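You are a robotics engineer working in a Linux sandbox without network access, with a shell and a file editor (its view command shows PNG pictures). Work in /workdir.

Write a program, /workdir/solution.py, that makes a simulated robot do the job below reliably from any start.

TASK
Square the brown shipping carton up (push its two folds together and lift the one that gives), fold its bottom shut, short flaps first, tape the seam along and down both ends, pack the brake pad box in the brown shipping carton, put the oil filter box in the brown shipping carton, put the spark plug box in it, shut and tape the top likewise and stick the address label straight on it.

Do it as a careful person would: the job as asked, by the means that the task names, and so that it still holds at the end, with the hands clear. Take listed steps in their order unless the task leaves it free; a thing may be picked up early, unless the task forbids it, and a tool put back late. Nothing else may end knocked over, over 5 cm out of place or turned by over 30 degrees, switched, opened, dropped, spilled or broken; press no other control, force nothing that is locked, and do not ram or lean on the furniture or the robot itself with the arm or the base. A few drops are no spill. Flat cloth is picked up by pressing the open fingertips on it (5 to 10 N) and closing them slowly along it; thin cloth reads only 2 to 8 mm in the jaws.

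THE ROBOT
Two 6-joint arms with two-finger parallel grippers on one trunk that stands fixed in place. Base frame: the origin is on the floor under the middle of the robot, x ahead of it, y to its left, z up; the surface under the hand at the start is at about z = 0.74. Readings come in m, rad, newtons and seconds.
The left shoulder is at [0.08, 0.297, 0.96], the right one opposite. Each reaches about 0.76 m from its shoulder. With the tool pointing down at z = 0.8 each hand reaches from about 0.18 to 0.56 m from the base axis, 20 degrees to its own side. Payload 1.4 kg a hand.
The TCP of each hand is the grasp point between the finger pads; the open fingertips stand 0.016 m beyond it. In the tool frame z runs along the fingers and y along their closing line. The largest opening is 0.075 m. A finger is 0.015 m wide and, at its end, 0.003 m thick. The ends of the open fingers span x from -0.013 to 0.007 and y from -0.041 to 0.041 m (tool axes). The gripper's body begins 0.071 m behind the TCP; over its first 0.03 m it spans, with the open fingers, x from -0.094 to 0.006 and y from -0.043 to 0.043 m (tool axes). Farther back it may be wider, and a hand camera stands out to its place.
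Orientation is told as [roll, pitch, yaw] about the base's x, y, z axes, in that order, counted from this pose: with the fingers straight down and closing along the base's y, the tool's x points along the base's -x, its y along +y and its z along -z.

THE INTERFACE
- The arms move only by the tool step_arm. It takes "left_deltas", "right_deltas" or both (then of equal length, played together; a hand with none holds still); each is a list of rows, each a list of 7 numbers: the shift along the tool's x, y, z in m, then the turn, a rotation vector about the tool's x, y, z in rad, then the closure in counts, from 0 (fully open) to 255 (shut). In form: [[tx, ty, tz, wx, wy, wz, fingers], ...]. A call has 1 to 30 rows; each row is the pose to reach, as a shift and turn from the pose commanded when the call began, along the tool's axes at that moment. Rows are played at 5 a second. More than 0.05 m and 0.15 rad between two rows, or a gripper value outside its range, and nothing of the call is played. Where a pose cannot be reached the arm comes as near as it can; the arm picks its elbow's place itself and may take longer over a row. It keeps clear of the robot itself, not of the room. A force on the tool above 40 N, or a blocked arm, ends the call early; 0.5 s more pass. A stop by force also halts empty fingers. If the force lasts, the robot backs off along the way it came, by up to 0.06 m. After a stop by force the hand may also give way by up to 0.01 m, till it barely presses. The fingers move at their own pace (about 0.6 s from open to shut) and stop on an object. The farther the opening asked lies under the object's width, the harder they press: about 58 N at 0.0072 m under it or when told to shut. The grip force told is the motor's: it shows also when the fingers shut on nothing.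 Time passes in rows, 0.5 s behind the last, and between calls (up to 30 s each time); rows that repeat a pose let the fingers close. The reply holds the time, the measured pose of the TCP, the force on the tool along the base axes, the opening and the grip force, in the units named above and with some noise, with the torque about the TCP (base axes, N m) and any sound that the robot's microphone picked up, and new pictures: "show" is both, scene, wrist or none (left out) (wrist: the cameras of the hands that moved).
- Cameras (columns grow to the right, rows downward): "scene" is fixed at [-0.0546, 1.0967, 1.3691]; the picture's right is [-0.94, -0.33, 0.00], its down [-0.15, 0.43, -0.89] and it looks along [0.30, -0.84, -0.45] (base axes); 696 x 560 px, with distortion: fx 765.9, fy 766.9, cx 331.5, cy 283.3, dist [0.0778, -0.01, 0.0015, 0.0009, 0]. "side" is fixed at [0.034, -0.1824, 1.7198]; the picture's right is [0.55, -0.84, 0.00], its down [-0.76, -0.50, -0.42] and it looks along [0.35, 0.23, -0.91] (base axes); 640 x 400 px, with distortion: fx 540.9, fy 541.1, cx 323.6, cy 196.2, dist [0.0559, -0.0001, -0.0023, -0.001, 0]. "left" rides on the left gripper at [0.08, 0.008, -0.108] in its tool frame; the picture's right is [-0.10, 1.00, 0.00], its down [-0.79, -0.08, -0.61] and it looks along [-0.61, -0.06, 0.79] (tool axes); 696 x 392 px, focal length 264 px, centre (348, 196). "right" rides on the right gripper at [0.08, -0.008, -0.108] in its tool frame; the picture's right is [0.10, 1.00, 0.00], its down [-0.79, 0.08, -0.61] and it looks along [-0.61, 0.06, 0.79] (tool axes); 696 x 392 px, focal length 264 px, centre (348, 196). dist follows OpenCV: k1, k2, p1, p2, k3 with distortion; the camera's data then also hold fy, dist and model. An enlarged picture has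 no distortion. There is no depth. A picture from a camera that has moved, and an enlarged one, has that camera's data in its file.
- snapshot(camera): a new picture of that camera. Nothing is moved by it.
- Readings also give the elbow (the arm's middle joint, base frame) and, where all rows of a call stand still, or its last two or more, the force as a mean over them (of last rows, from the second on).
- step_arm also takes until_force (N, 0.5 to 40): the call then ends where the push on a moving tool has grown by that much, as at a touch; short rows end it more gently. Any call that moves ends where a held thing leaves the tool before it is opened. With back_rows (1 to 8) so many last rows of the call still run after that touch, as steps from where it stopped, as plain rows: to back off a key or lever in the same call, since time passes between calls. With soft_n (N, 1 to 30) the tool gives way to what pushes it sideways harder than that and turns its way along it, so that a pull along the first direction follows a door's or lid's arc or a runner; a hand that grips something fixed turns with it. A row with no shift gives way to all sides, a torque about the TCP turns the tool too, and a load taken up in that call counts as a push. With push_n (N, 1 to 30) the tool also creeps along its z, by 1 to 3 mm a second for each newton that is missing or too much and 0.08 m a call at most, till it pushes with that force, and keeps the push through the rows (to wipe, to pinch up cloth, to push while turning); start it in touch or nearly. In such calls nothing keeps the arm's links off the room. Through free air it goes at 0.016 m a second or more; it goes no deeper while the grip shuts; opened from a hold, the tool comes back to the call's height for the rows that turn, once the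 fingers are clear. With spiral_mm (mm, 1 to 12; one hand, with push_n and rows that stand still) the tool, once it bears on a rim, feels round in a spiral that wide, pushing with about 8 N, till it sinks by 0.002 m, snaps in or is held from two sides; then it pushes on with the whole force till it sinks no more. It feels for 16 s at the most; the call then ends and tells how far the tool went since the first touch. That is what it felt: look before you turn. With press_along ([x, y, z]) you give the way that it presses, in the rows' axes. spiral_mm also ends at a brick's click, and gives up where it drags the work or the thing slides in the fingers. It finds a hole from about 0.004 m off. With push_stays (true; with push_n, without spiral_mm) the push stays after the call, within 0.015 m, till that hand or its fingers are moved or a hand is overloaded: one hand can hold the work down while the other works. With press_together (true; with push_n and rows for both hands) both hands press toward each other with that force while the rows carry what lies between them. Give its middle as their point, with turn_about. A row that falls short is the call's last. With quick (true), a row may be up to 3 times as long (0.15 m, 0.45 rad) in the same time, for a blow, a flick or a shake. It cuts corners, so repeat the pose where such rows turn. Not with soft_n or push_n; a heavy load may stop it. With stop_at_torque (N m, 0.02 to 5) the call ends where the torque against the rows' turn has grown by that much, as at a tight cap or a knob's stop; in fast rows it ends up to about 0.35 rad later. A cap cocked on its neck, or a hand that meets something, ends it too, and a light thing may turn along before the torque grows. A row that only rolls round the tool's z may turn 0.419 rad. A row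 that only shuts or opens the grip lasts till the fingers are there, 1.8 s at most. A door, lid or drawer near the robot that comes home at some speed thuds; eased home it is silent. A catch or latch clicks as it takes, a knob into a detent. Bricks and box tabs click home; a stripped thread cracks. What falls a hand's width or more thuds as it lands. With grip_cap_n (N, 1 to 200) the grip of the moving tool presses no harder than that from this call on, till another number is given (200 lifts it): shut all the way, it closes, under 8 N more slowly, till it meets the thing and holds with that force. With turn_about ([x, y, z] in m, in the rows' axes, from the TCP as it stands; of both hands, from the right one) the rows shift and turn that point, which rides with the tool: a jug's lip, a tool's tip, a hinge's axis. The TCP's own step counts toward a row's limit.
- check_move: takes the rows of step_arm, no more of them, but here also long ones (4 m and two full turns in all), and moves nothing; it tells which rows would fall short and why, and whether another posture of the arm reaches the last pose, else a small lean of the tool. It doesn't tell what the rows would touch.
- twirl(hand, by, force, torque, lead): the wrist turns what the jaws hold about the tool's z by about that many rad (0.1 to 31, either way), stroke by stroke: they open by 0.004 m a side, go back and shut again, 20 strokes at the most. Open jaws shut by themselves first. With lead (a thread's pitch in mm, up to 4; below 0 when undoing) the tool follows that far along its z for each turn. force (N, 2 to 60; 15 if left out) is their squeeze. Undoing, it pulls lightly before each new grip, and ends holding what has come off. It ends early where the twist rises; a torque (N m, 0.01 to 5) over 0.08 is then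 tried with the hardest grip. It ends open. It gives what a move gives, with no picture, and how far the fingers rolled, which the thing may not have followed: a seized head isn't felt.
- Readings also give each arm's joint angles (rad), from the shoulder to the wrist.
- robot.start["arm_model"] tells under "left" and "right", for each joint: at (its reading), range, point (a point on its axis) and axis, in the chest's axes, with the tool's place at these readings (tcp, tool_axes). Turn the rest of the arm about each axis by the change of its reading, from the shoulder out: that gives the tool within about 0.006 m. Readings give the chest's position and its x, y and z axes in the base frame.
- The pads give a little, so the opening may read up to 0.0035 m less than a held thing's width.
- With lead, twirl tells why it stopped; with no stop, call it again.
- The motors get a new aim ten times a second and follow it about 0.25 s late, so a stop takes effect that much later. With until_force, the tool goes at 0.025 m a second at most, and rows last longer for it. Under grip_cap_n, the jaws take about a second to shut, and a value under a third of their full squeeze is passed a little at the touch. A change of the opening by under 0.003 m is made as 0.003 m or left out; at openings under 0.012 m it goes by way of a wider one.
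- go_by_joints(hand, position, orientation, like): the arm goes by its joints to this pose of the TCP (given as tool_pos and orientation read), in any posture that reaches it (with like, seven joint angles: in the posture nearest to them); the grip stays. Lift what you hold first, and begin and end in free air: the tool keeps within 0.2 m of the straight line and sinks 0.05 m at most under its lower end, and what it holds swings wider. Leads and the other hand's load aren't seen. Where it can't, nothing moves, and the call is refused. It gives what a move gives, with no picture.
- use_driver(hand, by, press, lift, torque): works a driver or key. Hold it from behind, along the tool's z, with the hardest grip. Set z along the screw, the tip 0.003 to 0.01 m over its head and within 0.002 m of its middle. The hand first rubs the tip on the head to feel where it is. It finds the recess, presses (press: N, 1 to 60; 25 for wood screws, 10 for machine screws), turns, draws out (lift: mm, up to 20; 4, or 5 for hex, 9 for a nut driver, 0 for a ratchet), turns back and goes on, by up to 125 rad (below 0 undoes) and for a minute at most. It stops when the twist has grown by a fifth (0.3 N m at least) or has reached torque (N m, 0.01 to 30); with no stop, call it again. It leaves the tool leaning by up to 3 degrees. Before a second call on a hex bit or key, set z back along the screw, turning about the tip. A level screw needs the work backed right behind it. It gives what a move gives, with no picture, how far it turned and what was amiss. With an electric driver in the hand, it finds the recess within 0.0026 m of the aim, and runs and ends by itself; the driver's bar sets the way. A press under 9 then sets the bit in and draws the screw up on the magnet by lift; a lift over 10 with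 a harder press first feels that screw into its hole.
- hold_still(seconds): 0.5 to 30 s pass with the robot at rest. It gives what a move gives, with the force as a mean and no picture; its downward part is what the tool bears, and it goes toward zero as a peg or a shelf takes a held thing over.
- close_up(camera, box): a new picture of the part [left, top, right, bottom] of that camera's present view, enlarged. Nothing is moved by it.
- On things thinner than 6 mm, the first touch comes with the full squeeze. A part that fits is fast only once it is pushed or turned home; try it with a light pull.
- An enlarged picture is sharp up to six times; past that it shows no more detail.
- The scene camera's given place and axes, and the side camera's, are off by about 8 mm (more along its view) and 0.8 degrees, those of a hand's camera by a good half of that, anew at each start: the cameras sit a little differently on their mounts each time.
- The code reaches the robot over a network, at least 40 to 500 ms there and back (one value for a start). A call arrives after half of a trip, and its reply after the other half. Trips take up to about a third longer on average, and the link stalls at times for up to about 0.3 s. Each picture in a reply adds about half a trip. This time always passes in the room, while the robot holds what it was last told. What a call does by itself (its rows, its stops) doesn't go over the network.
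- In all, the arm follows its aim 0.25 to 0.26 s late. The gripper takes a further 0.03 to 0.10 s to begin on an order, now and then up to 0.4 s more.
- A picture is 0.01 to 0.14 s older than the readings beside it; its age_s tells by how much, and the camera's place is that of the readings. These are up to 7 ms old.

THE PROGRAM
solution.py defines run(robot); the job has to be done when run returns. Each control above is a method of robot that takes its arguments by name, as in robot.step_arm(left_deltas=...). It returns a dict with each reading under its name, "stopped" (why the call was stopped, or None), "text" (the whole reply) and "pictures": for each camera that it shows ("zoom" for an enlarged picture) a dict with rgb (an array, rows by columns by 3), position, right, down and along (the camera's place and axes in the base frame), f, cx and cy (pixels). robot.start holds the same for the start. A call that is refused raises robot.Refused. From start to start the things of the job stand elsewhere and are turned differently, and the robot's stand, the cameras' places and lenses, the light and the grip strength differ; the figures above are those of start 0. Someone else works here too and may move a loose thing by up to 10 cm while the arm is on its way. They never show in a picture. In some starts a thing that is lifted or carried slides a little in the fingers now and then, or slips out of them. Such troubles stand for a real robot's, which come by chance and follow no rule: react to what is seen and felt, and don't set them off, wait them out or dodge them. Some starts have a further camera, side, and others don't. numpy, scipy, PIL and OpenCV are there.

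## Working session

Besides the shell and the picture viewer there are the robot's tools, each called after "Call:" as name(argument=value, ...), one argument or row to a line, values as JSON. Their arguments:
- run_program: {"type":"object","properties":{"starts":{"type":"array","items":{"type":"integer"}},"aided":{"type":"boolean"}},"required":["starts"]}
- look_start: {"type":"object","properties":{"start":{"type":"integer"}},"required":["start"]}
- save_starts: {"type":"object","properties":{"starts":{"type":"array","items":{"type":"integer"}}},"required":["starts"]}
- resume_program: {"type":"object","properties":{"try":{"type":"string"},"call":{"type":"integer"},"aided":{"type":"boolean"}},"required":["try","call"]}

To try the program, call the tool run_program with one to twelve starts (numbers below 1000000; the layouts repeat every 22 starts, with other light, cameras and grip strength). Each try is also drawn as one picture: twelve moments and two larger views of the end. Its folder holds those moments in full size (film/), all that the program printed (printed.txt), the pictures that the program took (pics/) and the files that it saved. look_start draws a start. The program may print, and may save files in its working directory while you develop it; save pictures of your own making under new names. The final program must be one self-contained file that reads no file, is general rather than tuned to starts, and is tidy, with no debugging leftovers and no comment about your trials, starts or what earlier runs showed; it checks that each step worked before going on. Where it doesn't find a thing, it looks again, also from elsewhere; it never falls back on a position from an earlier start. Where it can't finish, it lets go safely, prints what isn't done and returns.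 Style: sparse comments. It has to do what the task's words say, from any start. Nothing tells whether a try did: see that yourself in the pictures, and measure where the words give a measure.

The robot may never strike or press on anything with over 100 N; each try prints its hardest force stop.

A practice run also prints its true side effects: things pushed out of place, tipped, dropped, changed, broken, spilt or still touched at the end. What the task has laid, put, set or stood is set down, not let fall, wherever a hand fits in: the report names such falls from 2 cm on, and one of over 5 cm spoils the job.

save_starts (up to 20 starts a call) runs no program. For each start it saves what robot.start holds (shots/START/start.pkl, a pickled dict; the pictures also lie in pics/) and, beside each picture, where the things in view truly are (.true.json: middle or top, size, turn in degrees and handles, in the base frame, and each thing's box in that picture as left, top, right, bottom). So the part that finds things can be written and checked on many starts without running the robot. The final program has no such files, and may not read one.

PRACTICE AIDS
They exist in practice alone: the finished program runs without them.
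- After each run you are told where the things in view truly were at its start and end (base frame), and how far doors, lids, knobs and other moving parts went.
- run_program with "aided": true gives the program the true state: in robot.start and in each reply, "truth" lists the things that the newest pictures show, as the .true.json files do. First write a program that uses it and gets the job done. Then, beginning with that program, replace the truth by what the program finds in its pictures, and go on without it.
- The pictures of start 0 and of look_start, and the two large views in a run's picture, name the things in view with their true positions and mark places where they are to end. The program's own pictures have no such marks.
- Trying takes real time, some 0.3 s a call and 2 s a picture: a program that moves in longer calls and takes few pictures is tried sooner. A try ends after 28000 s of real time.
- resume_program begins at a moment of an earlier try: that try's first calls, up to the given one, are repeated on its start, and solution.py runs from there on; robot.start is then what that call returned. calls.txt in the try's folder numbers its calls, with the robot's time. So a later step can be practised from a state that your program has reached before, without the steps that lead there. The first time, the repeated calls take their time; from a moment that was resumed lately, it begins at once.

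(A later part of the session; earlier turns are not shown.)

```bash
cd /workdir && cat src/h_move.py src/g_eyes.py
```

```text
# ---------------------------------------------------------------- moving the carton

STILL = np.zeros(3)
SLACK = dict.fromkeys(SIDES, STILL)
FISTS = dict.fromkeys(SIDES, SHUT)


def leaning(R, toward, angle):
    """The orientation with the hand leant over toward a level direction."""
    return rot(angle * np.cross(UP, toward)) @ R


class Worker:
    def __init__(self, body, eyes):
        self.body, self.eyes = body, eyes

    @property
    def carton(self):
        return self.eyes.carton

    def approach(self, name, left=None, right=None, grip=None):
        """Takes the hands to where their work on a thing begins, and makes sure that it is still there."""
        body, before = self.body, self.eyes.pose(name)
        body.go(left, right, grip)
        aims = [arm.aim for arm in body.arm.values()]
        self.eyes.look(name)
        if not near(before, self.eyes.pose(name), 0.008, 0.1):
            raise Moved(f"the {name} has moved")
        if any(aim is not arm.aim for aim, arm in zip(aims, body.arm.values())):
            body.go(left, right)

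    def straddle(self, side, name, T):
        """Lowers the open fingers round a thing."""
        body, arm = self.body, self.body.arm[side]
        body.move(**{side: shifted(T, 0.03 * UP)}, speed=0.07, hold=1)
        body.settle(side, tolerance=0.002, along=T[:3, 1])
        body.move(**{side: T}, speed=0.04, hold=1)
        if arm.pose[2, 3] > T[2, 3] + 0.011:
            body.move(**{side: shifted(T, 0.06 * UP)})
            raise Moved(f"the {name} is not between the fingers")
        body.settle(side)


class Mover(Worker):
    PINCHES = [(lean, pitch) for lean in (34, 40) for pitch in (45, 55, 35, 62, 25, 68, 15)]

    @staticmethod
    def pinching(side, lean, pitch, half):
        R = ry(-rad(pitch)) @ rx(-SIGN[side] * rad(lean)) @ DOWN_POSE
        return tip_at(vec(0, SIGN[side] * (half + BOARD + 0.003), 0), R)

    def best_pinch(self, side, frames, ignore=(), half=LENGTH / 2):
        return self.body.best(side, self.PINCHES, lambda o: [F @ self.pinching(side, *o, half + 0.01) for F in frames],
                              ignore=("carton", *ignore), width=0)

    def carry(self, L, legs, half=LENGTH / 2, force=6.5):
        """Pinches the carton between both hands along the y of a frame and leads that along the legs; tells whether it held."""
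        body = self.body
        chosen = {side: self.best_pinch(side, [L, *itertools.chain(*legs)], half=half) for side in SIDES}
        print(chosen, half)  # dev
        if min(merit for _, merit in chosen.values()) < 0:
            raise Failed("the hands cannot reach the carton's sides")
        extra = 0.0

        def hands(frames, off=0.0):
            return {side: [F @ self.pinching(side, *chosen[side][0], half + off + extra) for F in frames] for side in SIDES}

        def squeeze(F):
            return {side: -SIGN[side] * force * F[:3, 1] for side in SIDES}

        def give(F):
            return sum(SIGN[side] * (arm.tip - apply(arm.aim, TIP)) @ F[:3, 1] for side, arm in body.arm.items()) / 2
        self.approach("carton", **{side: T[0] for side, T in hands([L], 0.025).items()}, grip=FISTS)
        body.move(**hands([L], -0.002), speed=0.04)
        body.move(**hands([L]), push=squeeze(L), rows=3, hold=1)
        self.check('pinched')
        extra, F = give(L), L
        body.move(**hands([L]))
        for leg in legs:
            if give(F) < -0.011:
                break
            F = leg[-1]
            body.move(**hands(leg), push=squeeze(F), speed=0.05 if leg is legs[-1] else 0.08, spin=0.5, hold=1)
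            self.check(f'carried {give(F):.3f}')
        held = give(F) > -0.011
        body.move(**hands([F], 0.002), push=SLACK, rows=3)
        body.move(**hands([F], 0.03), speed=0.08)
        self.check('released')
        return held

    def turn(self, spot):
        """Turns the carton's near side up; what the wrists cannot turn of that is done by tipping it on its far edge."""
        L = self.carton.level()
        depth, height = L[2, 3] - TABLE, HEIGHTS[(self.carton.turns() + 1) % 4] + 0.001
        goal = spot @ pose(height * UP, ry(math.pi / 2))
        pinch = pose(self.carton.balance() - (0.015, 0, 0))

        def legs(most):
            def frame(angle, lift):
                edge = blend(L @ pose((height, 0, -depth)), spot @ pose((-depth, 0, 0)), min(1.0, angle / most))
                return edge @ pose(ry(angle) @ vec(-height, 0, depth) + lift * UP, ry(min(angle, most))) @ pose(ry(max(0, angle - most)) @ pinch[:3, 3])
            air = [frame(a, 0.014) for a in np.linspace(0, most, 9)]
            return [air[:3], air[3:6], air[6:], [frame(a, -0.002) for a in np.linspace(most, math.pi / 2, 4)]]

        def merit(most):
            return min(self.best_pinch(side, [L @ pinch, *itertools.chain(*legs(most))])[1] for side in SIDES)
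        least = math.atan2(height, depth) + rad(12)
        most = max(np.arange(math.pi / 2, least, -0.08), key=lambda most: min(0.4, merit(most)) + 0.5 * most)
        print('turn by', deg(most), merit(most))  # dev
        if self.carry(L @ pinch, legs(most)):
            self.carton.T = goal @ inv(L) @ self.carton.T
            self.eyes.note()

    def place(self, spot):
        """Carries the carton by its ends or its sides to the spot, or as far toward it as the hands reach."""
        L = self.carton.level()

        def way(goal, turn, lift):
            pinch = pose(self.carton.balance() + 0.012 * UP, rz(turn))
            air = [shifted(blend(L, goal, t) @ pinch, lift * UP) for t in np.linspace(0, 1, 5)]
            return {"frames": [L @ pinch, *air, shifted(goal @ pinch, -0.002 * UP)], "half": WIDTH / 2 if turn else LENGTH / 2}
        goals = [blend(L, pose((*spot[:2, 3], L[2, 3]), spot[:3, :3]), share) for share in (1, 0.7, 0.5, 0.3)]
        option, _ = choose(itertools.product(goals, (0, -math.pi / 2), (0.014, 0.03)),
                           lambda option: (self.best_pinch(side, **way(*option))[1] for side in SIDES), 0.25)
        frames, half = way(*option).values()
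        if self.carry(frames[0], [frames[1:4], frames[4:6], frames[6:]], half):
            self.carton.T = option[0] @ inv(L) @ self.carton.T
            self.eyes.note()

    def slide_flat(self, target):
        """Presses the carton flat and drags it under both hands' fingertips until its floor frame is the target."""
        body, B = self.body, self.carton.floor()
        arc = [WIDTH * B[:3, :3] @ vec(0, 1 - math.cos(a), math.sin(a)) for a in np.arange(self.carton.angle, 0.1, -0.15)]
        tips, pulls = {}, {}
        for side, spot in (("left", vec(0, 0.06, 0.011)), ("right", vec(0, -0.17, 0.011))):
            ends = apply(B, spot), apply(target, spot)
            options = [down(yaw, pitch) for pitch in (0.2, 0.5, 0) for yaw in (0, 0.4, -0.4)]
            R, _ = body.best(side, options, lambda R: [tip_at(p + 0.03 * UP, R) for p in ends], ignore=("carton",), width=0)
            tips[side], pulls[side] = tip_at(ends[0], R), ends[1] - ends[0]
        self.approach("carton", *(shifted(tips[side], sum(arc[:1]) + 0.025 * UP) for side in SIDES), grip=FISTS)
        if arc:
            body.move(*([shifted(tips[side], rise) for rise in arc] for side in SIDES), speed=0.05)
        for side in SIDES[::-1]:
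            body.touch(side, -0.04 * UP)
        rest = {side: body.arm[side].aim for side in SIDES}
        body.move(push={side: -3 * UP + 2.5 * unit(pulls[side]) for side in SIDES})
        body.move(*(shifted(rest[side], pulls[side]) for side in SIDES), speed=0.08, hold=1)
        body.settle(*SIDES, tolerance=0.005, along=unit(sum(pulls.values())), tries=2)
        body.move(*(shifted(body.arm[side].aim, 0.05 * UP) for side in SIDES), push=SLACK)
        self.carton.T = target @ inv(B) @ self.carton.T
        self.eyes.note()


# ---------------------------------------------------------------- looking

RACK = np.array([(-0.025, y, -0.066, 0.011) for y in np.linspace(-0.04, 0.04, 9)])
YAWS = {"carton": (-45, 61), "gun": (-45, 76), "feeder": (-30, 31)}
# Where the left hand looks from: place, and yaw, pitch and roll in degrees. The right hand mirrors it.
LOOKOUTS = [{side: pose((x, SIGN[side] * (y + 0.04) - 0.04, z), rx(SIGN[side] * rad(roll)) @ down(SIGN[side] * rad(yaw), rad(pitch)))
             for side in SIDES}
            for x, y, z, yaw, pitch, roll in ((0.26, 0.42, 0.98, 20, 0, 0), (0.42, 0.42, 0.96, -35, 0, 10), (0.44, 0.24, 0.97, -95, -5, -10),
                                              (0.42, 0.14, 0.93, -20, 15, -40), (0.27, 0.14, 0.99, -15, 0, 0), (0.36, 0.27, 0.9, -30, 20, 25),
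                                              (0.36, 0.22, 0.9, -30, 42, 0))]


class Eyes:
    def __init__(self, body):
        self.body, self.things, self.placed = body, models(), []
        self.carton, self.loose, self.views, self.lens, self.tints = None, set(), [], {}, {}
        self.flaws = {side: Unknown(USUAL_FLAWS, FLAW_SPREAD) for side in SIDES}
        self.mounts = {camera: Unknown(np.zeros(6), vec(3, 3, 6.5, 5, 5, 5) * (0.001 if camera in SIDES else 0.0018))
                       for camera in body.robot.start["pictures"]}

    def view(self, camera, picture=None):
        arms = self.body.arm
        picture = picture or self.body.call("snapshot", camera=camera)["pictures"][camera]
        C = pose(picture["position"], axes(picture["along"], x=picture["right"]))
        balls = [arm_balls(side, arm.q, np.vstack([hand_balls(arm.width), RACK, *[arm.carried] * (arm.load != "gun")]), whole=True)
                 for side, arm in arms.items()]
        balls = np.vstack([centres[0] for centres, _ in balls]), np.concatenate([radii for _, radii in balls])
        if camera not in SIDES:
            return View(picture, [self.mounts[camera], Unknown(np.zeros(6), 0.0001)], lambda mount, play: C @ nudge(mount + play), balls)
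        q, M = arms[camera].joints - FLEX * arms[camera].strain, inv(arms[camera].told) @ C
        self.lens[camera] = M
        return View(picture, [self.mounts[camera], self.flaws[camera], Unknown(np.zeros(6), 0.0022)],
                    lambda mount, flaws, play: true_tool(camera, q + play, flaws) @ M @ nudge(mount), balls)

    def snap(self):
        self.views = [self.view(camera) for camera in self.tints]
        for view, tint in zip(self.views, self.tints.values()):
            view.balance(tint)
            # Tape counts as card; card counts for less in front of the leaflet, which has pictures of cartons.
            leaflet = view.render(self.things["leaflet"].parts())[0] >= 0
            view.odds[..., COLOURS.index("card")] += view.odds[..., COLOURS.index("tape")] - 0.25 * leaflet

    def sight_fingers(self, side, views):
        """Narrows down a hand camera's mount by where its pictures show the open fingertips."""
        mount, light = self.mounts[side], np.percentile([np.exp(view.image[..., 2]) for view in views], 70, axis=0)

        def tips(p):
            return views[0].project([(0.0045, y, 0.014) for y in (-0.0395, 0.0395)], self.lens[side] @ nudge(p))[0].ravel()
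        found = []
        for u, v in np.int32(tips(mount.mean).reshape(2, 2)) - 28:
            window = light[v:v + 56, u:u + 56]
            blobs = ndimage.label(window < np.percentile(window, (2, 75)).mean())[0]
            rows, columns = np.nonzero(blobs == np.bincount(blobs[-1], blobs[-1] > 0).argmax())
            found += [u + columns[:25].mean(), v + rows[:25].mean()]
        miss = found - tips(mount.mean)
        if np.abs(miss).max() < 25:
            J = np.array([tips(mount.mean + 1e-5 * e) - tips(mount.mean) for e in np.eye(6)]).T / 1e-5
            mount.trust = mount.trust + J.T @ J
            mount.expect(mount.mean + np.linalg.solve(mount.trust, J.T @ miss))

    def survey(self):
        body = self.body
        body.boxes["unseen"] = pose((0.8, 0, TABLE)), vec(0.7, 1.2, 0.08)
        views = {camera: [self.view(camera, picture)] for camera, picture in body.robot.start["pictures"].items()}
        for k, lookout in enumerate(LOOKOUTS):
            body.go(**lookout, settle=False)
            for camera in SIDES if k else views:
                views[camera].append(self.view(camera))
        self.calibrate(views)
        for side, arm in body.arm.items():
            arm.flaws = self.flaws[side].value
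            arm.locate()
            arm.rest_at(arm.command)
        self.note()
        for name in [name for name in self.placed[1:] if self.things[name].confirmed() < 0.4]:
            self.look(name)

    def calibrate(self, views):
        """Finds all the things, and with them how the cameras sit and how far the arms' readings are off."""
        for camera, own in views.items():
            self.tints[camera] = table_tint(own)
            for view in own:
                view.balance(self.tints[camera])
            if camera in SIDES:
                self.sight_fingers(camera, own)
        self.views = list(itertools.chain(*views.values()))
        self.search("table", [vec(x, y, 0) for x in (0.15, 0.25, 0.35) for y in (-0.2, -0.1, 0)])
        for names, reaches in ((["carton"], (40, 25, 12, 6)), (["gun", "feeder", "leaflet", *GOODS], (16, 10, 6, 4, 3))):
            for name in names:
                self.search(name, self.seeds(name))
            things = [self.things[name] for name in self.placed]
            fit(self.views, things, list({id(u): u for view in self.views for u in view.unknowns}.values()) + things, reaches)

    def others(self, name):
        return [self.things[other] for other in self.placed if other not in (name, "table")]

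    def coverage(self, name):
        return coverage(self.views, self.things[name], self.others(name))

    def seeds(self, name):
        """Places all over the table where the pictures show the colour of the thing's first part."""
        thing = self.things[name]
        if name == "leaflet":
            table = self.things["table"].value
            return [table + rz(table[2]) @ vec(x, y, 0) for x in np.arange(0.25, 0.6, 0.04) for y in np.arange(-0.35, 0.36, 0.07)]
        colour = thing.prisms[0].colour
        points = np.vstack([apply(T, prism.edges[:, 0]) for T, prism in thing.parts(np.r_[0, 0, 0, thing.value[3:]]) if prism.colour == colour])
        mark = (points.min(0) + points.max(0)) / 2
        grid = np.stack([*np.mgrid[0.15:0.95:0.008, -0.85:0.65:0.008], np.full((100, 188), mark[2])], -1)
        votes, voters = np.zeros(grid.shape[:2]), np.full(grid.shape[:2], 0.5)
        for view in self.views:
            pixels, depth = view.project(grid)
            column, row = np.moveaxis(np.clip(pixels, 0, view.size - CELL).astype(int) // CELL, -1, 0)
            free = view.visible(pixels, depth) & (depth < view.render([part for other in self.others(name) for part in other.parts()])[1][row, column] + 0.05)
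            votes += free * view.odds[row, column, colour]
            voters += free
        votes *= box_distance(grid, (self.pose("table") @ pose(TABLETOP / 2 * (1, 0, 0)), TABLETOP / 2 + UP)) < -0.01
        votes = ndimage.gaussian_filter(votes / voters, np.median(np.ptp(points, 0)) / 0.02)
        peaks = np.argsort(-(votes * (votes == ndimage.maximum_filter(votes, 9))).ravel())[:4]
        return [np.r_[(spot - rz(yaw) @ mark)[:2], yaw, thing.value[3:]] for spot in grid.reshape(-1, 3)[peaks]
                for yaw in np.radians(np.arange(*YAWS.get(name, (-90, 90)), 15))]

    def search(self, name, seeds, climbing=True):
        thing, steps = self.things[name], vec(0.016, 0.016, 0.12)
        if name == "carton":
            steps = carton_steps(seeds[0], self.loose) if self.carton else np.r_[steps, np.zeros(10)]
            thing.trust = np.diag(1 / (steps / 2 + 0.003 + 0.02 * np.eye(13)[3]) ** 2)
        # Beside the table, walls and the robot are as grey as the leaflet and the feeder.
        for view in self.views if self.placed else ():
            view.odds[view.render(self.things["table"].parts())[0] < 0, -len(TONES):] = 0.25
        thing.expect(climb(self.coverage(name), seeds, steps) if climbing else seeds[0])
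        self.placed += [name] * (name not in self.placed)

    def refine(self, name, reaches=(12, 6, 3)):
        things = [self.things[name] for name in self.placed]
        fit(self.views, things, [self.things[name]] + [view.unknowns[-1] for view in self.views], reaches)
        return self.things[name].confirmed()

    def find(self, name):
        """Looks for a thing in the last pictures: where it is expected, where it last was, and all over the table."""
        thing, results = self.things[name], []
        guesses = [carton_numbers(self.carton), thing.value] if name == "carton" else [thing.value]
        mishaps = carton_mishaps(thing.value) if name == "carton" else []
        for methods, starts in ((("edges", "near"), guesses), (("near",), mishaps), (("anywhere",), guesses + mishaps)):
            for method, guess in itertools.product(methods, starts):
                thing.expect(guess)
                self.search(name, self.seeds(name) if method == "anywhere" else [guess], method != "edges")
                results.append((self.refine(name) - 0.01 * (guess is not guesses[0]) - 0.01 * (method != "edges"), tuple(thing.value)))
            if max(results)[0] > 0.55:
                break
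        covered = np.array([*map(self.coverage(name), np.array([value for _, value in results]))])
        share, value = results[np.argmax([share for share, _ in results] + covered / max(covered.max(), 100))]
        thing.expect(value if share > 0.4 else guesses[-1])
        self.share = share  # dev
        if name == "carton" and share > 0.4:
            self.carton = carton_at(thing.value)
        return share > 0.4

    def look(self, name="carton"):
        """Finds a thing anew, if need be from elsewhere, and any other that is no longer where it was."""
        body = self.body
        for lookout in ({}, REST, *({side: shifted(T, 0.06 * UP) for side, T in lookout.items()} for lookout in LOOKOUTS[:4])):
            free = {side: T for side, T in lookout.items() if not body.arm[side].busy() and body.merit(side, [T], alone=False) > 0.5}
            if free:
                body.go(**free, settle=False)
            elif lookout:
                continue
            self.snap()
            if self.find(name):
                break
        else:
            raise Failed(f"the {name} is not to be seen")
        for other in [other for other in self.placed if other not in (name, "table", "held gun") and self.things[other].confirmed(1) < 0.35]:
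            self.find(other)
        self.note()

    def lookouts(self, side, point, target):
        """Hand poses that put its camera at the point with the target in view, beside or between the fingers."""
        cameras = [pose(point, down(yaw, pitch) @ self.lens[side][:3, :3]) for yaw in np.arange(-2.4, 2.5, 0.4) for pitch in (0, 0.3, 0.6)]
        ahead = [apply(inv(C), target) for C in cameras]
        return [C @ inv(self.lens[side]) for C, (x, y, z) in zip(cameras, ahead) if abs(x) < z and -0.55 * z < y < 0.2 * abs(x) - 0.1 * z]

    def pose(self, name):
        return self.carton.level() if name == "carton" else on_table(self.things[name].value)

    def note(self):
        """Hands the things' places on as obstacles for the arms."""
        self.carton = self.carton or carton_at(self.things["carton"].value)
        boxes = {**FIXED, **{"carton " + name: box for name, box in self.carton.panels().items()}}
        for name in self.placed:
            if name in GOODS:
                boxes[name] = self.pose(name) @ pose(GOODS[name] / 2 * UP), GOODS[name] / 2
            elif name in OBSTACLES:
                boxes.update(OBSTACLES[name](self.pose(name)))
        self.body.boxes = boxes

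    def loosen(self, *walls):
        """Names the flaps at the upper end whose angles are to be looked for anew."""
        self.loose = {(wall, self.carton.upper_end()) for wall in walls}

    def take(self, name):
        self.placed = [other for other in self.placed if other != name]
        self.note()

    def put(self, name, T):
        self.things[name].expect((*T[:2, 3], azimuth(T[:3, 0])))
        self.placed = [other for other in self.placed if not other.endswith(name)] + [name]
        self.note()

    def gun_in_hand(self, H):
        """The hand's pose in the frame of the gun, which may have pivoted in the jaws."""
        gun = self.things["held gun"] = held_gun(self.body.right, H)
        self.placed += ["held gun"] * ("held gun" not in self.placed)
        self.snap()
        pivot = np.eye(6)[4]
        gun.value = climb(self.coverage("held gun"), np.linspace(-0.9, 0.6, 16)[:, None] * pivot, 0.05 * pivot)
        if abs(gun.value @ pivot) < 0.3 and self.refine("held gun") < 0.25:
            raise Failed("the tape gun is not to be seen in the hand")
        return H @ inv(nudge(gun.value))

    def colours(self, points):
        """What each of the last pictures shows at these points, or NaN where they are hidden."""
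        parts, out = [part for thing in self.others(None) for part in thing.parts()], []
        for view in self.views:
            pixels, depth = view.project(np.reshape(points, (-1, 3)))
            shown = view.visible(pixels, depth) & (cast(view.T[:3, 3], view.rays(pixels), parts)[0] > depth - 0.004)
            out.append(np.where(shown[:, None], view.sample(pixels[None])[0], np.nan).reshape(np.shape(points)))
        return np.ma.masked_invalid(out)

    def showing(self, points, colour):
        """How much each point looks of this colour, in the mean of the pictures that show it."""
        colours = self.colours(points)
        return np.ma.array(View.likeness(colours.filled(0))[..., COLOURS.index(colour)], mask=colours.mask[..., 0]).mean(0)
```

```bash
cd /workdir && cat src/c_motion.py dev/hooks.py
```

```text
# ---------------------------------------------------------------- moving the soft arms

GAIN = vec(80, 80, 80, 10, 10, 10)
BAND = np.radians([0.2, 1.15, 0.9, 0.7, 0.6, 0.55])
LEVER = vec(0.4, 0.4, 0.35, 0.25, 0.18, 0.1)
FLEX = 0.06
OPEN, SHUT = 0.075, 0.0


class Failed(Exception):
    pass


class Moved(Failed):
    pass


class Arm:
    """One arm's readings and aim; commands lead the aim by the joints' friction and by their give under load."""

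    def __init__(self, side):
        self.side = side
        self.lead, self.trim, self.strain, self.flaws = np.zeros(6), np.zeros(6), np.zeros(6), USUAL_FLAWS
        self.push, self.opening, self.known = np.zeros(3), OPEN, False
        self.let_go()

    def let_go(self):
        self.load, self.carried, self.weight, self.weight_at, self.push_at = None, np.zeros((0, 4)), 0.0, TIP, TIP

    def read(self, reply):
        side = self.side
        R = Rotation.from_euler("xyz", reply[side + "_orientation"]).as_matrix() @ DOWN_POSE
        self.told, self.joints = pose(reply[side + "_tool_pos"], R), np.delete(reply[side + "_joint angles"], 2)
        self.force, self.width = vec(*reply[side + "_wrist_force"]), reply[side + "_grip_width"]
        self.locate()

    def locate(self):
        self.pose = true_tool(self.side, self.joints - FLEX * self.strain, self.flaws)
        self.q = solve(self.side, self.pose)[0]

    def rest_at(self, command):
        self.command, self.aim, self.aim_q = command, self.pose, self.q
        self.lead, self.trim, self.push = np.zeros(6), np.zeros(6), np.zeros(3)

    def command_for(self, T, push):
        q = solve(self.side, T)[0]
        self.lead = np.clip(self.lead + (q - self.aim_q) / 0.004, -1, 1)
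        self.aim, self.aim_q = T, q
        R, lift = T[:3, :3], self.weight * UP
        wrench = np.r_[push + lift, np.cross(R @ self.push_at, push) + np.cross(R @ self.weight_at, lift)]
        self.strain = jacobian(self.side, q).T @ wrench / GAIN
        base, offsets = flawed(self.side, q, self.flaws)
        q = solve(self.side, inv(base) @ T)[0] - offsets + self.lead * BAND + self.trim + (1 + FLEX) * self.strain
        return tool(self.side, np.clip(q, np.maximum(LOW, (-9, -9, 0.35, -9, -9, -9)) + 0.02, HIGH - 0.02))

    def miss(self, along=None):
        if along is not None:
            return abs((self.tip - apply(self.aim, TIP)) @ along)
        distance, angle = gap(self.aim, self.pose)
        return max(distance, angle / 8)

    def correct(self, tolerance):
        error, offset = self.aim_q - self.q, self.lead * BAND + self.trim
        way = np.sign(error)
        driven = (offset + error) * way > 0.3 * BAND
        wanted = np.where(driven, offset + error + 0.05 * way * BAND, 0.7 * way * BAND)
        offset = np.where(np.abs(error) * LEVER > tolerance, wanted, offset)
        self.lead = np.clip(offset / BAND, -1, 1)
        self.trim = np.clip(offset - self.lead * BAND, -0.06, 0.06)

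    def busy(self):
        return self.push.any() or self.load

    def balls(self, width=None):
        return np.vstack([hand_balls(max(self.width, self.opening) if width is None else width), self.carried])

    @property
    def tip(self):
        return apply(self.pose, TIP)


class Body:
    def __init__(self, robot):
        self.robot = robot
        self.arm = {side: Arm(side) for side in SIDES}
        self.left, self.right = self.arm["left"], self.arm["right"]
        self.boxes, self.heard = dict(FIXED), []
        for arm in self.arm.values():
            arm.read(robot.start)
            arm.rest_at(arm.told)

    def call(self, name, **args):
        try:
            reply = getattr(self.robot, name)(**args)
        except self.robot.Refused as refusal:
            raise Failed(refusal) from None
        self.heard += [sound for line in re.findall(r"heard: (.*)", reply["text"]) for sound in line.split(", ")]
        if "left_tool_pos" in reply:
            for arm in self.arm.values():
                arm.read(reply)
        return reply

    def home(self, side):
        """Makes the arm's commanded pose known by sending it, by its joints, to where it is; returns that pose."""
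        arm = self.arm[side]
        T = arm.told
        angles = Rotation.from_matrix(T[:3, :3] @ DOWN_POSE).as_euler("xyz")
        try:
            self.call("go_by_joints", hand=side, position=T[:3, 3].tolist(), orientation=angles.tolist(),
                      like=np.insert(arm.joints, 2, 0).tolist())
            arm.known = True
        except Failed:
            arm.known = False
        return T

    def room(self, side, ignore=(), width=None, other=None, alone=False, extra=()):
        """A function that gives the arm's distance to each obstacle for rows of joint angles."""
        boxes = [box for name, box in self.boxes.items() if not name.startswith(tuple(ignore))] + list(extra)
        mate = self.arm[OTHER[side]]
        others, other_radii = arm_balls(mate.side, mate.aim_q if other is None else other, mate.balls(), whole=True)
        carried = self.arm[side].balls(width)

        def distances(Q):
            points, radii = arm_balls(side, Q, carried)
            out = [(box_distance(points, box) - radii).min(1) for box in boxes]
            return np.stack(out if alone else out + [ball_distance(points, radii, others, other_radii)], 1)
        return distances

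    def merit(self, side, poses, ignore=(), width=None, alone=True, extra=()):
        """How well poses suit the arm: 1 with ample room and reach, below 0 where they are impossible."""
        solved = [solve(side, T) for T in poses]
        slack = min(s for _, s in solved) / 0.35
        if slack < 0:
            return slack - 1
        return min(1.0, slack, self.room(side, ignore, width, alone=alone, extra=extra)(np.array([q for q, _ in solved])).min() / 0.025)

    def best(self, side, options, poses_of, also=lambda option: 1, **room):
        """The earliest of the options whose poses suit the arm about best."""
        merits = [min(self.merit(side, poses_of(option), **room), also(option)) - 0.002 * k for k, option in enumerate(options)]
        k = int(np.argmax(merits))
        return options[k], merits[k]

    def play(self, rows, hold, pushes=None, **args):
        """Plays aims row by row; returns False if a touch that was asked for ended them."""
        commands = {}
        for side, aims in rows.items():
            arm = self.arm[side]
            start, arm.push = arm.push, (pushes or {}).get(side, arm.push)
            commands[side] = [arm.command] + [arm.command_for(T, start + (arm.push - start) * (k + 1) / len(aims))
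                                              for k, T in enumerate(aims)]
        fine = {side: [] for side in rows}
        for k in range(len(next(iter(rows.values())))):
            gaps = np.array([gap(c[k], c[k + 1]) for c in commands.values()])
            n = max(1, math.ceil((gaps / (0.049, 0.147)).max()))
            for side, c in commands.items():
                fine[side] += [blend(c[k], c[k + 1], (i + 1) / n) for i in range(n)]
        fine = {side: c + c[-1:] * hold for side, c in fine.items()}
        excuses = 4
        while any(fine.values()):
            done = min(30, *map(len, fine.values()))
            for side, c in fine.items():
                arm = self.arm[side]
                closure = round(255 * (1 - arm.opening / OPEN))
                args[side + "_deltas"] = [[*D[:3, 3].tolist(), *rotvec(D[:3, :3]).tolist(), closure] for D in inv(arm.command) @ c[:done]]
                arm.command = c[done - 1]
            reply = self.call("step_arm", **args)
            why = reply["stopped"] or next((line for line in reply["text"].splitlines() if "out of reach" in line), None)
            if why is None:
                fine = {side: c[done:] for side, c in fine.items()}
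                continue
            for side in SIDES if reply["stopped"] else fine:
                fine.setdefault(side, [self.arm[side].command] * max(map(len, fine.values())))
                self.arm[side].command = self.arm[side].told if reply["stopped"] else self.home(side)
            # Open fingers that come off a surface count as having lost it; then, as after a short row, the other rows still apply.
            harmless = not reply["stopped"] or ("left the tool" in why and not any(self.arm[side].load for side in SIDES if side + " hand" in why))
            excuses -= 1
            if not harmless or excuses < 0:
                for side in rows:
                    self.arm[side].rest_at(self.arm[side].command)
                if "until_force" in args and "as much as was asked" in why:
                    return False
                raise Failed(why)
            row = int(re.search(r"row (\d+)", why)[1]) - bool(reply["stopped"])
            fine = {side: [blend(self.arm[side].command, T, t) for T in c[row:row + 1] for t in (0.25, 0.5, 0.75)] + c[row:] for side, c in fine.items()}
        return True

    def move(self, left=None, right=None, speed=0.12, spin=0.6, hold=0, grip=None, push=None, rows=1, **args):
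        """Straight moves through poses, for one hand or for both in step."""
        paths = {side: p if isinstance(p, list) else [p] for side, p in zip(SIDES, (left, right)) if p is not None}
        for side in [*(grip or {}), *(push or {})]:
            paths.setdefault(side, [self.arm[side].aim])
            self.arm[side].opening = (grip or {}).get(side, self.arm[side].opening)
        aims = {side: [self.arm[side].aim] for side in paths}
        for k in range(max(len(p) for p in paths.values())):
            legs = {side: (aims[side][-1], p[min(k, len(p) - 1)]) for side, p in paths.items()}
            n = max(rows, math.ceil(5 * (np.array([gap(*leg) for leg in legs.values()]) / (speed, spin)).max() - 1e-6))
            for side, leg in legs.items():
                aims[side] += [blend(*leg, (i + 1) / n) for i in range(n)]
        return self.play({side: a[1:] for side, a in aims.items()}, hold, push, **args)

    def touch(self, side, way, force=7):
        """Moves by at most the way until the hand meets something; tells whether it did."""
        return not self.move(**{side: shifted(self.arm[side].aim, way)}, speed=0.025, hold=1, until_force=force)

    def grip(self, side, opening, force=200):
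        self.move(grip={side: opening}, hold=4, grip_cap_n=force)
        return self.arm[side].width

    def settle(self, *sides, tolerance=0.003, along=None, tries=3):
        """Works off what the joints' friction has left between the aim and the hand."""
        for _ in range(tries):
            off = [self.arm[side] for side in sides if self.arm[side].miss(along) > tolerance]
            if not off:
                return
            for arm in off:
                arm.correct(tolerance / 3)
            self.move(**{arm.side: arm.aim for arm in off}, hold=1)

    def go(self, left=None, right=None, grip=None, ignore=(), settle=True):
        """Takes one hand or both through free air to their poses; fingers shut before the way and open after it."""
        goals = {side: solve(side, T)[0] for side, T in zip(SIDES, (left, right)) if T is not None}
        shutting, opening = ({side: width for side, width in (grip or {}).items() if sign * (width - self.arm[side].opening) > 0} for sign in (-1, 1))
        for side in goals:
            if not self.arm[side].known:
                self.arm[side].rest_at(self.home(side))
        if shutting:
            self.move(grip=shutting, hold=2)
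        for part in self.plan(goals, ignore):
            self.follow(part, ignore)
        if opening:
            self.move(grip=opening, hold=2)
        if settle:
            self.settle(*goals)

    def withdraw(self, side):
        """Eases the hand off whatever it is near, step by step along the way that gains the most room."""
        arm = self.arm[side]
        arm.rest_at(self.home(side))
        room, path = self.room(side), [arm.aim]
        for _ in range(5):
            options = [shifted(path[-1], 0.012 * unit(way)) for way in (*itertools.product((0, -1, 1), (0, -1, 1), (0, 1)), -arm.aim[:3, 2])]
            Q, slack = map(np.array, zip(*(solve(side, T) for T in options)))
            rise = [T[2, 3] for T in options]
            path.append(options[np.argmax(np.minimum(room(Q), 0.03).sum(1) + 0.3 * np.array(rise) + 0.1 * np.minimum(slack, 0.1))])
        self.move(**{side: path}, speed=0.04)

    def rest(self, *sides):
        self.go(**{side: REST[side] for side in sides or SIDES}, settle=False)

    def plan(self, goals, ignore):
        """Paths to play one after the other; an arm that is in the way draws back first."""
        parts = self.paths(goals, ignore)
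        for side in () if parts else sorted((s for s in SIDES if not self.arm[s].push.any()), key=goals.__contains__):
            for part in self.paths({side: solve(side, REST[side])[0]}, ignore):
                yield part
            parts = self.paths(goals, ignore)
            if parts:
                break
        if not parts:
            raise Failed("no free path for the arms")
        yield from parts

    def paths(self, goals, ignore):
        for order in itertools.permutations(goals):
            paths, other = {}, None
            for side in order:
                paths[side] = free_path(side, self.arm[side].aim_q, goals[side], self.room(side, ignore, other=other))
                other = goals[side]
            if all(paths.values()):
                if len(paths) == 2:
                    balls = [arm_balls(s, self.sample(paths[s], np.linspace(0, 1, 30)), self.arm[s].balls(), whole=True) for s in SIDES]
                    apart = ball_distance(*balls[0], *balls[1])
                    if apart.min() > min(0.04, apart[0], apart[-1]) - 0.003:
                        return [paths]
                return [{side: paths[side]} for side in order]
        return []

    @staticmethod
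    def sample(path, shares):
        time = np.cumsum([0] + [duration(a, b) + 1e-6 for a, b in zip(path, path[1:])])
        return np.stack([np.interp(shares * time[-1], time, column) for column in np.array(path).T], 1)

    def follow(self, paths, ignore):
        """Plays joint paths, the slower the nearer they pass by something."""
        shares, rows = np.linspace(0, 1, 41), np.zeros(40)
        for side, path in paths.items():
            Q = self.sample(path, shares)
            pace = np.clip(ndimage.minimum_filter1d(self.room(side, ignore, alone=True)(Q).min(1), 5)[1:] / 0.06, 0.3, 1)
            steps = np.array([gap(A, B) for A, B in itertools.pairwise(links(side, Q)[-1])])
            rows = np.maximum(rows, (steps / (0.044, 0.13)).max(1) / pace + 1e-6)
            self.arm[side].trim = np.zeros(6)
        at = np.interp(np.linspace(0, rows.sum(), math.ceil(rows.sum()) + 1)[1:], np.r_[0, rows.cumsum()], shares)
        return self.play({side: list(links(side, self.sample(path, at))[-1]) for side, path in paths.items()},
                         1, {side: np.zeros(3) for side in paths})


import base64, pickle, re, time, builtins, traceback
OUT = []
def print(*a):
    OUT.append(' '.join(map(str, a)))
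    if 'LOUD' in globals(): builtins.print(*a)
np.set_printoptions(precision=4, suppress=True, linewidth=200)
LOG = []
TRUTH = {}
SEEN = {}
COUNT = [0]
_call = Body.call
def note_truth(r):
    if r.get('truth') is not None:
        SEEN.clear(); SEEN.update({t['name'].replace('brown shipping carton ', ''): t for t in r['truth']}); TRUTH.update(SEEN)
def call(self, name, **kw):
    t = time.time()
    r = _call(self, name, **kw)
    COUNT[0] += 1; note_truth(r)
    LOG.append(dict(n=COUNT[0], name=name, kw=kw, r={k: v for k, v in r.items() if k != 'pictures'}, real=time.time() - t,
                    pics={k: {a: b for a, b in p.items() if a != 'rgb'} for k, p in (r.get('pictures') or {}).items()}, aim={s: a.aim.copy() for s, a in self.arm.items()}, pose={s: a.pose for s, a in self.arm.items()}, push={s: a.push for s, a in self.arm.items()}))
    if r.get('stopped') and 'as much as was asked' not in r['stopped']: print('  STOP', COUNT[0], r['stopped'][:90])
    for x in r['text'].split('\n'):
        if not re.match(r'(clock|taken|hardest|stops so|left_|right_|chest|stopped|\w+ joints allow|[\d.]+ times|$)', x): print('  msg', COUNT[0], x[:170])
    return r
Body.call = call
JOB = []
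def mark(_, tag):
    job = JOB[0]
    tag = f"{len(MARKS):02d}_{tag.split()[0]}"
    MARKS.append((tag, COUNT[0]))
    keep = lambda o, drop: {k: plain(v) for k, v in vars(o).items() if k not in drop}
    state = dict(n=COUNT[0], truth=TRUTH, marks=MARKS, arms={s: keep(a, ()) for s, a in job.body.arm.items()}, body=keep(job.body, ('robot', 'arm', 'left', 'right')),
                 eyes=job.eyes.state(), job=keep(job, ('body', 'eyes', *WORKERS)), **{w: keep(getattr(job, w), ('body', 'eyes')) for w in WORKERS})
    pickle.dump(state, open(f'state_{tag}.pkl', 'wb'))
    print('MARK', tag, COUNT[0], 't', next((l['r']['clock'] for l in LOG[::-1] if 'clock' in l['r']), 0))
MARKS = []
WORKERS = ('mover', 'folder', 'taper', 'packer', 'labeller')
def plain(o):
    if type(o).__module__ == Body.__module__ and not isinstance(o, type): return {'@': type(o).__name__, 'v': {k: plain(v) for k, v in vars(o).items()}}
    if isinstance(o, dict): return {k: plain(v) for k, v in o.items()}
    if isinstance(o, list): return [plain(v) for v in o]
    return o
def unplain(d):
    if isinstance(d, dict) and '@' in d:
        o = object.__new__(globals()[d['@']]); vars(o).update({k: unplain(v) for k, v in d['v'].items()}); return o
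    if isinstance(d, dict): return {k: unplain(v) for k, v in d.items()}
    if isinstance(d, list): return [unplain(v) for v in d]
    return d
def restore(job, d):
    COUNT[0] = d['n']; TRUTH.update(d['truth']); MARKS[:] = d['marks']
    for s in SIDES: vars(job.body.arm[s]).update(unplain(d['arms'][s]))
    vars(job.body).update(unplain(d['body'])); vars(job).update(unplain(d['job'])); job.eyes.restore(d['eyes'])
    for w in WORKERS: vars(getattr(job, w)).update(unplain(d[w]))
def begin(robot):
    if 'left_tool_pos' not in robot.start: robot.start.update(robot.hold_still(seconds=0.5)); robot.start.setdefault('pictures', {})
    job = Job(robot); JOB[:] = [job]
    if 'STATE' in globals():
        import zlib
        restore(job, pickle.loads(zlib.decompress(base64.b64decode(STATE))))
    note_truth(robot.start)
    return job
def true_carton(T=None, guess=None):
    T = SEEN if T is None else T
    angle = next((rad(T[k]['now']) if k != 'back wall' else math.pi - rad(T[k]['now']) for k in ('left wall', 'right wall', 'back wall') if k in T), guess.angle if guess else rad(2))
    c = Carton(np.eye(4), angle, guess.flaps if guess else None)
    for w, e in c.flaps:
        if f'{w} {e} flap' in T: c.flaps[w, e] = rad(T[f'{w} {e} flap']['now'])
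    A, B = [], []
    for k, (P, _) in c.panels().items():
        n = 'brown shipping carton' if k == 'front' else k + (' flap' if ' ' in k else ' wall')
        if n in T and (k != 'front' or T[n]['size'][2] < 0.01): A.append(P[:3, 3]); B.append(T[n]['centre'])
    if len(A) < 3: return guess
    A, B = np.array(A), np.array(B)
    R = Rotation.align_vectors(B - B.mean(0), A - A.mean(0))[0].as_matrix()
    c.T = pose(B.mean(0) - R @ A.mean(0), R); c.res = np.abs(apply(c.T, A) - B).max()
    return c
def brief(job, tag=''):
    job = JOB[0]; c = true_carton(guess=job.eyes.carton); b = job.body
    fl = ' '.join(f'{w[0]}{e[0]}={deg(a):.0f}' for (w, e), a in c.flaps.items() if abs(a) > 0.04 and (e == c.upper_end() or abs(deg(a) - 90) > 2.5))
    print(f"#{COUNT[0]} {tag}: th={deg(c.angle):.0f} {fl} c={(1000*c.T[:3,3]).round().astype(int)} yaw={deg(azimuth(c.T[:3,1]))-90:.0f} turn={deg(math.atan2(-c.T[2,0],c.T[2,2])):.0f} tilt={deg(math.asin(c.T[2,1])):.0f} FL={b.left.force.round().astype(int)} FR={b.right.force.round().astype(int)}")
def err(arm): return f"e={np.round(1000*(arm.pose[:3,3]-arm.aim[:3,3]),1)} dq={np.round(np.degrees(arm.q-arm.aim_q),1)} F={arm.force} w={arm.width}"
def zoom(job, cam, pt, size):
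    b = job.body
    p = b.robot.start['pictures'].get(cam) if cam in ('scene', 'side') else None
    if p is None: p = b.call('snapshot', camera=cam)['pictures'][cam]
    d = pt - p['position']; z = d @ p['along']; u = p['cx'] + p['f'] * (d @ p['right']) / z; v = p['cy'] + p['f'] * (d @ p['down']) / z
    w = size * p['f'] / z; h = w * p['rgb'].shape[0] / p['rgb'].shape[1]
    try: b.call('close_up', camera=cam, box=[int(max(0, u - w)), int(max(0, v - h)), int(min(p['rgb'].shape[1], u + w)), int(min(p['rgb'].shape[0], v + h))])
    except b.robot.Refused as e: print(e)
def check(job, tag):
    brief(job, tag + ' ' + ' '.join(f"{s[0]}e={np.round(1000*(a.pose[:3,3]-a.aim[:3,3])).astype(int)}" for s, a in job.body.arm.items()))
Worker.check = Job.check = check
Worker.mark = Job.mark = mark
def unknown_state(u): return {k: v for k, v in vars(u).items() if k in ('value', 'mean', 'trust', 'seen')}
def eyes_state(e):
    return dict(u={g: {n: unknown_state(u) for n, u in getattr(e, g).items() if n != 'held gun'} for g in ('things', 'flaws', 'mounts')},
                rest=plain(dict(placed=[n for n in e.placed if n != 'held gun'], carton=e.carton, loose=set(e.loose), lens=e.lens, tints=e.tints)))
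def eyes_restore(e, d):
    for g, us in d['u'].items():
        for n, u in us.items(): vars(getattr(e, g).setdefault(n, Unknown(np.zeros(6), 0.005))).update(u)
    vars(e).update(unplain(d['rest']))
Eyes.state, Eyes.restore = eyes_state, eyes_restore
_view, _snap, _find, _gun_in_hand, _survey = Eyes.view, Eyes.snap, Eyes.find, Eyes.gun_in_hand, Eyes.survey
SHOTS, SNAPS, TAKEN = [], [], [0]
def view(e, camera, picture=None):
    own = picture is None
    picture = picture or e.body.call('snapshot', camera=camera)['pictures'][camera]
    SHOTS.append(dict(n=COUNT[0], cam=camera, index=TAKEN[0] if own else None, pic={k: v for k, v in picture.items() if k != 'rgb' or not own}, truth=dict(TRUTH), seen=list(SEEN),
                      arms={s: dict(pose=a.told, q=a.joints, width=a.width, strain=a.strain) for s, a in e.body.arm.items()}))
    TAKEN[0] += own
    return _view(e, camera, picture)
def snap(e):
    k = len(SHOTS); _snap(e)
    SEEN.update({n: TRUTH[n] for s in SHOTS[k:] for n in s['seen']})
    SNAPS.append(dict(n=COUNT[0], shots=range(k, len(SHOTS)), eyes=e.state(), seen=dict(SEEN), finds=[], H=JOB[0].taper.H if e.body.right.load == 'gun' else None))
def true_numbers(name, T):
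    if name in GOODS and name in T: return vec(*T[name]['centre'][:2], rad(T[name]['yaw']))
    if name == 'feeder' and 'label feeder' in T: return vec(*T['label feeder']['centre'][:2], rad(T['label feeder']['yaw'] + 90))
    if name == 'gun' and 'red tape gun' in T: return vec(*T['red tape gun']['handles'][0][:2], rad(T['red tape gun']['yaw']))
def vision_error(name, value, true):
    d = value - true; d[2] = wrap(d[2], math.pi / 2 if name[0] == 'o' else math.pi if name in GOODS else 2 * math.pi)
    d = np.r_[1000 * d[:2], np.degrees(d[2:])]
    return d.round().astype(int), np.abs(d[:2]).max() > 6 or abs(d[2]) > 4 or (name == 'carton' and (abs(d[3]) > 5 or np.abs(d[4:]).max() > 7))
def find(e, name):
    t = time.time(); guess = e.carton; ok = _find(e, name)
    c = true_carton(guess=guess) if name == 'carton' else None
    true = carton_numbers(c) if c not in (None, guess) else true_numbers(name, SEEN)
    SNAPS[-1]['finds'].append((name, true))
    d, bad = vision_error(name, e.things[name].value, true) if true is not None else (np.r_[1000 * e.things[name].value[:2], np.degrees(e.things[name].value[2:])].round().astype(int), False)
    print(f"{'BAD' if bad or not ok else 'see'} {len(SNAPS) - 1} #{COUNT[0]} {name} {e.share:.2f} {' '.join(map(str, d))} {time.time() - t:.0f}s")
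    if 'TRUST' in globals() and true is not None and name in e.placed:
        if name == 'carton' and not (np.abs(d[:5]) > (6, 6, 4, 5, 9)).any() and ok: true[:3] = e.things[name].value[:3]
        if bad or not ok or name == 'carton': e.things[name].expect(true)
        if name == 'carton': e.carton = carton_at(true)
        return True
    return ok
def gun_in_hand(e, H):
    H2 = _gun_in_hand(e, H); P = e.body.right.pose; g = e.things['held gun']
    print('gun in hand', len(SNAPS) - 1, f'{g.confirmed():.2f}', g.value.round(3), 'roller err', (1000 * (apply(P @ inv(H2), ROLLER) - apply(true_gun(P @ inv(H)), ROLLER))).round() if TRUTH else '')
    return H2
def survey(e):
    _survey(e)
    for n in e.placed:
        true = true_numbers(n, TRUTH); print('survey', n, f'{e.things[n].confirmed():.2f}', e.things[n].value[:3].round(3), vision_error(n, e.things[n].value, true)[0] if true is not None else '')
    for s in SIDES: print('flaws', s, (1000 * e.flaws[s].value).round().astype(int))
Eyes.view, Eyes.snap, Eyes.find, Eyes.gun_in_hand, Eyes.survey = view, snap, find, gun_in_hand, survey
def true_gun(guess):
    g = TRUTH['red tape gun']; h = vec(*g['handles'][0])
    a, b = unit(guess[:3, :3] @ vec(0.094, 0.0175, 0)), unit(g['centre'] - h)
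    R = rot(np.cross(a, b)) @ guess[:3, :3]
    return pose(h - R @ vec(0, 0, 0.029), R)
def gun_report(taper, tag):
    if not TRUTH: return brief(taper, tag)
    b = taper.body; L = pose(true_carton(guess=taper.carton).T[:3, 3], taper.carton.level()[:3, :3]); G = b.right.pose @ inv(taper.H)
    at = lambda G: (1000 * (apply(inv(L), apply(G, ROLLER)) - (0, 0, 0.0543))).round().astype(int)
    brief(taper, f"{tag} read={at(G)} true={at(true_gun(G))}")
Worker.gun_report = gun_report
def save():
    pickle.dump(LOG, open('log.pkl', 'wb')); pickle.dump((SHOTS, SNAPS), open('snaps.pkl', 'wb')); open('out.txt', 'w').write('\n'.join(OUT) + '\n')
    builtins.print(MARKS[-1:], OUT[-1][-200:])
_paths = Body.paths
def paths(self, goals, ignore):
    t = time.time(); r = _paths(self, goals, ignore)
    if not r:
        names = [n for n in self.boxes if not n.startswith(tuple(ignore))] + ['other arm']
        for s, q in goals.items():
            d = self.room(s, ignore)(np.array([self.arm[s].aim_q, q]))
            print(f"  no path {s} {time.time() - t:.1f}s start {names[d[0].argmin()]} {d[0].min():.3f} goal {names[d[1].argmin()]} {d[1].min():.3f} slack {min((q - LOW).min(), (HIGH - q).min()):.2f}")
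    return r
Body.paths = paths
```

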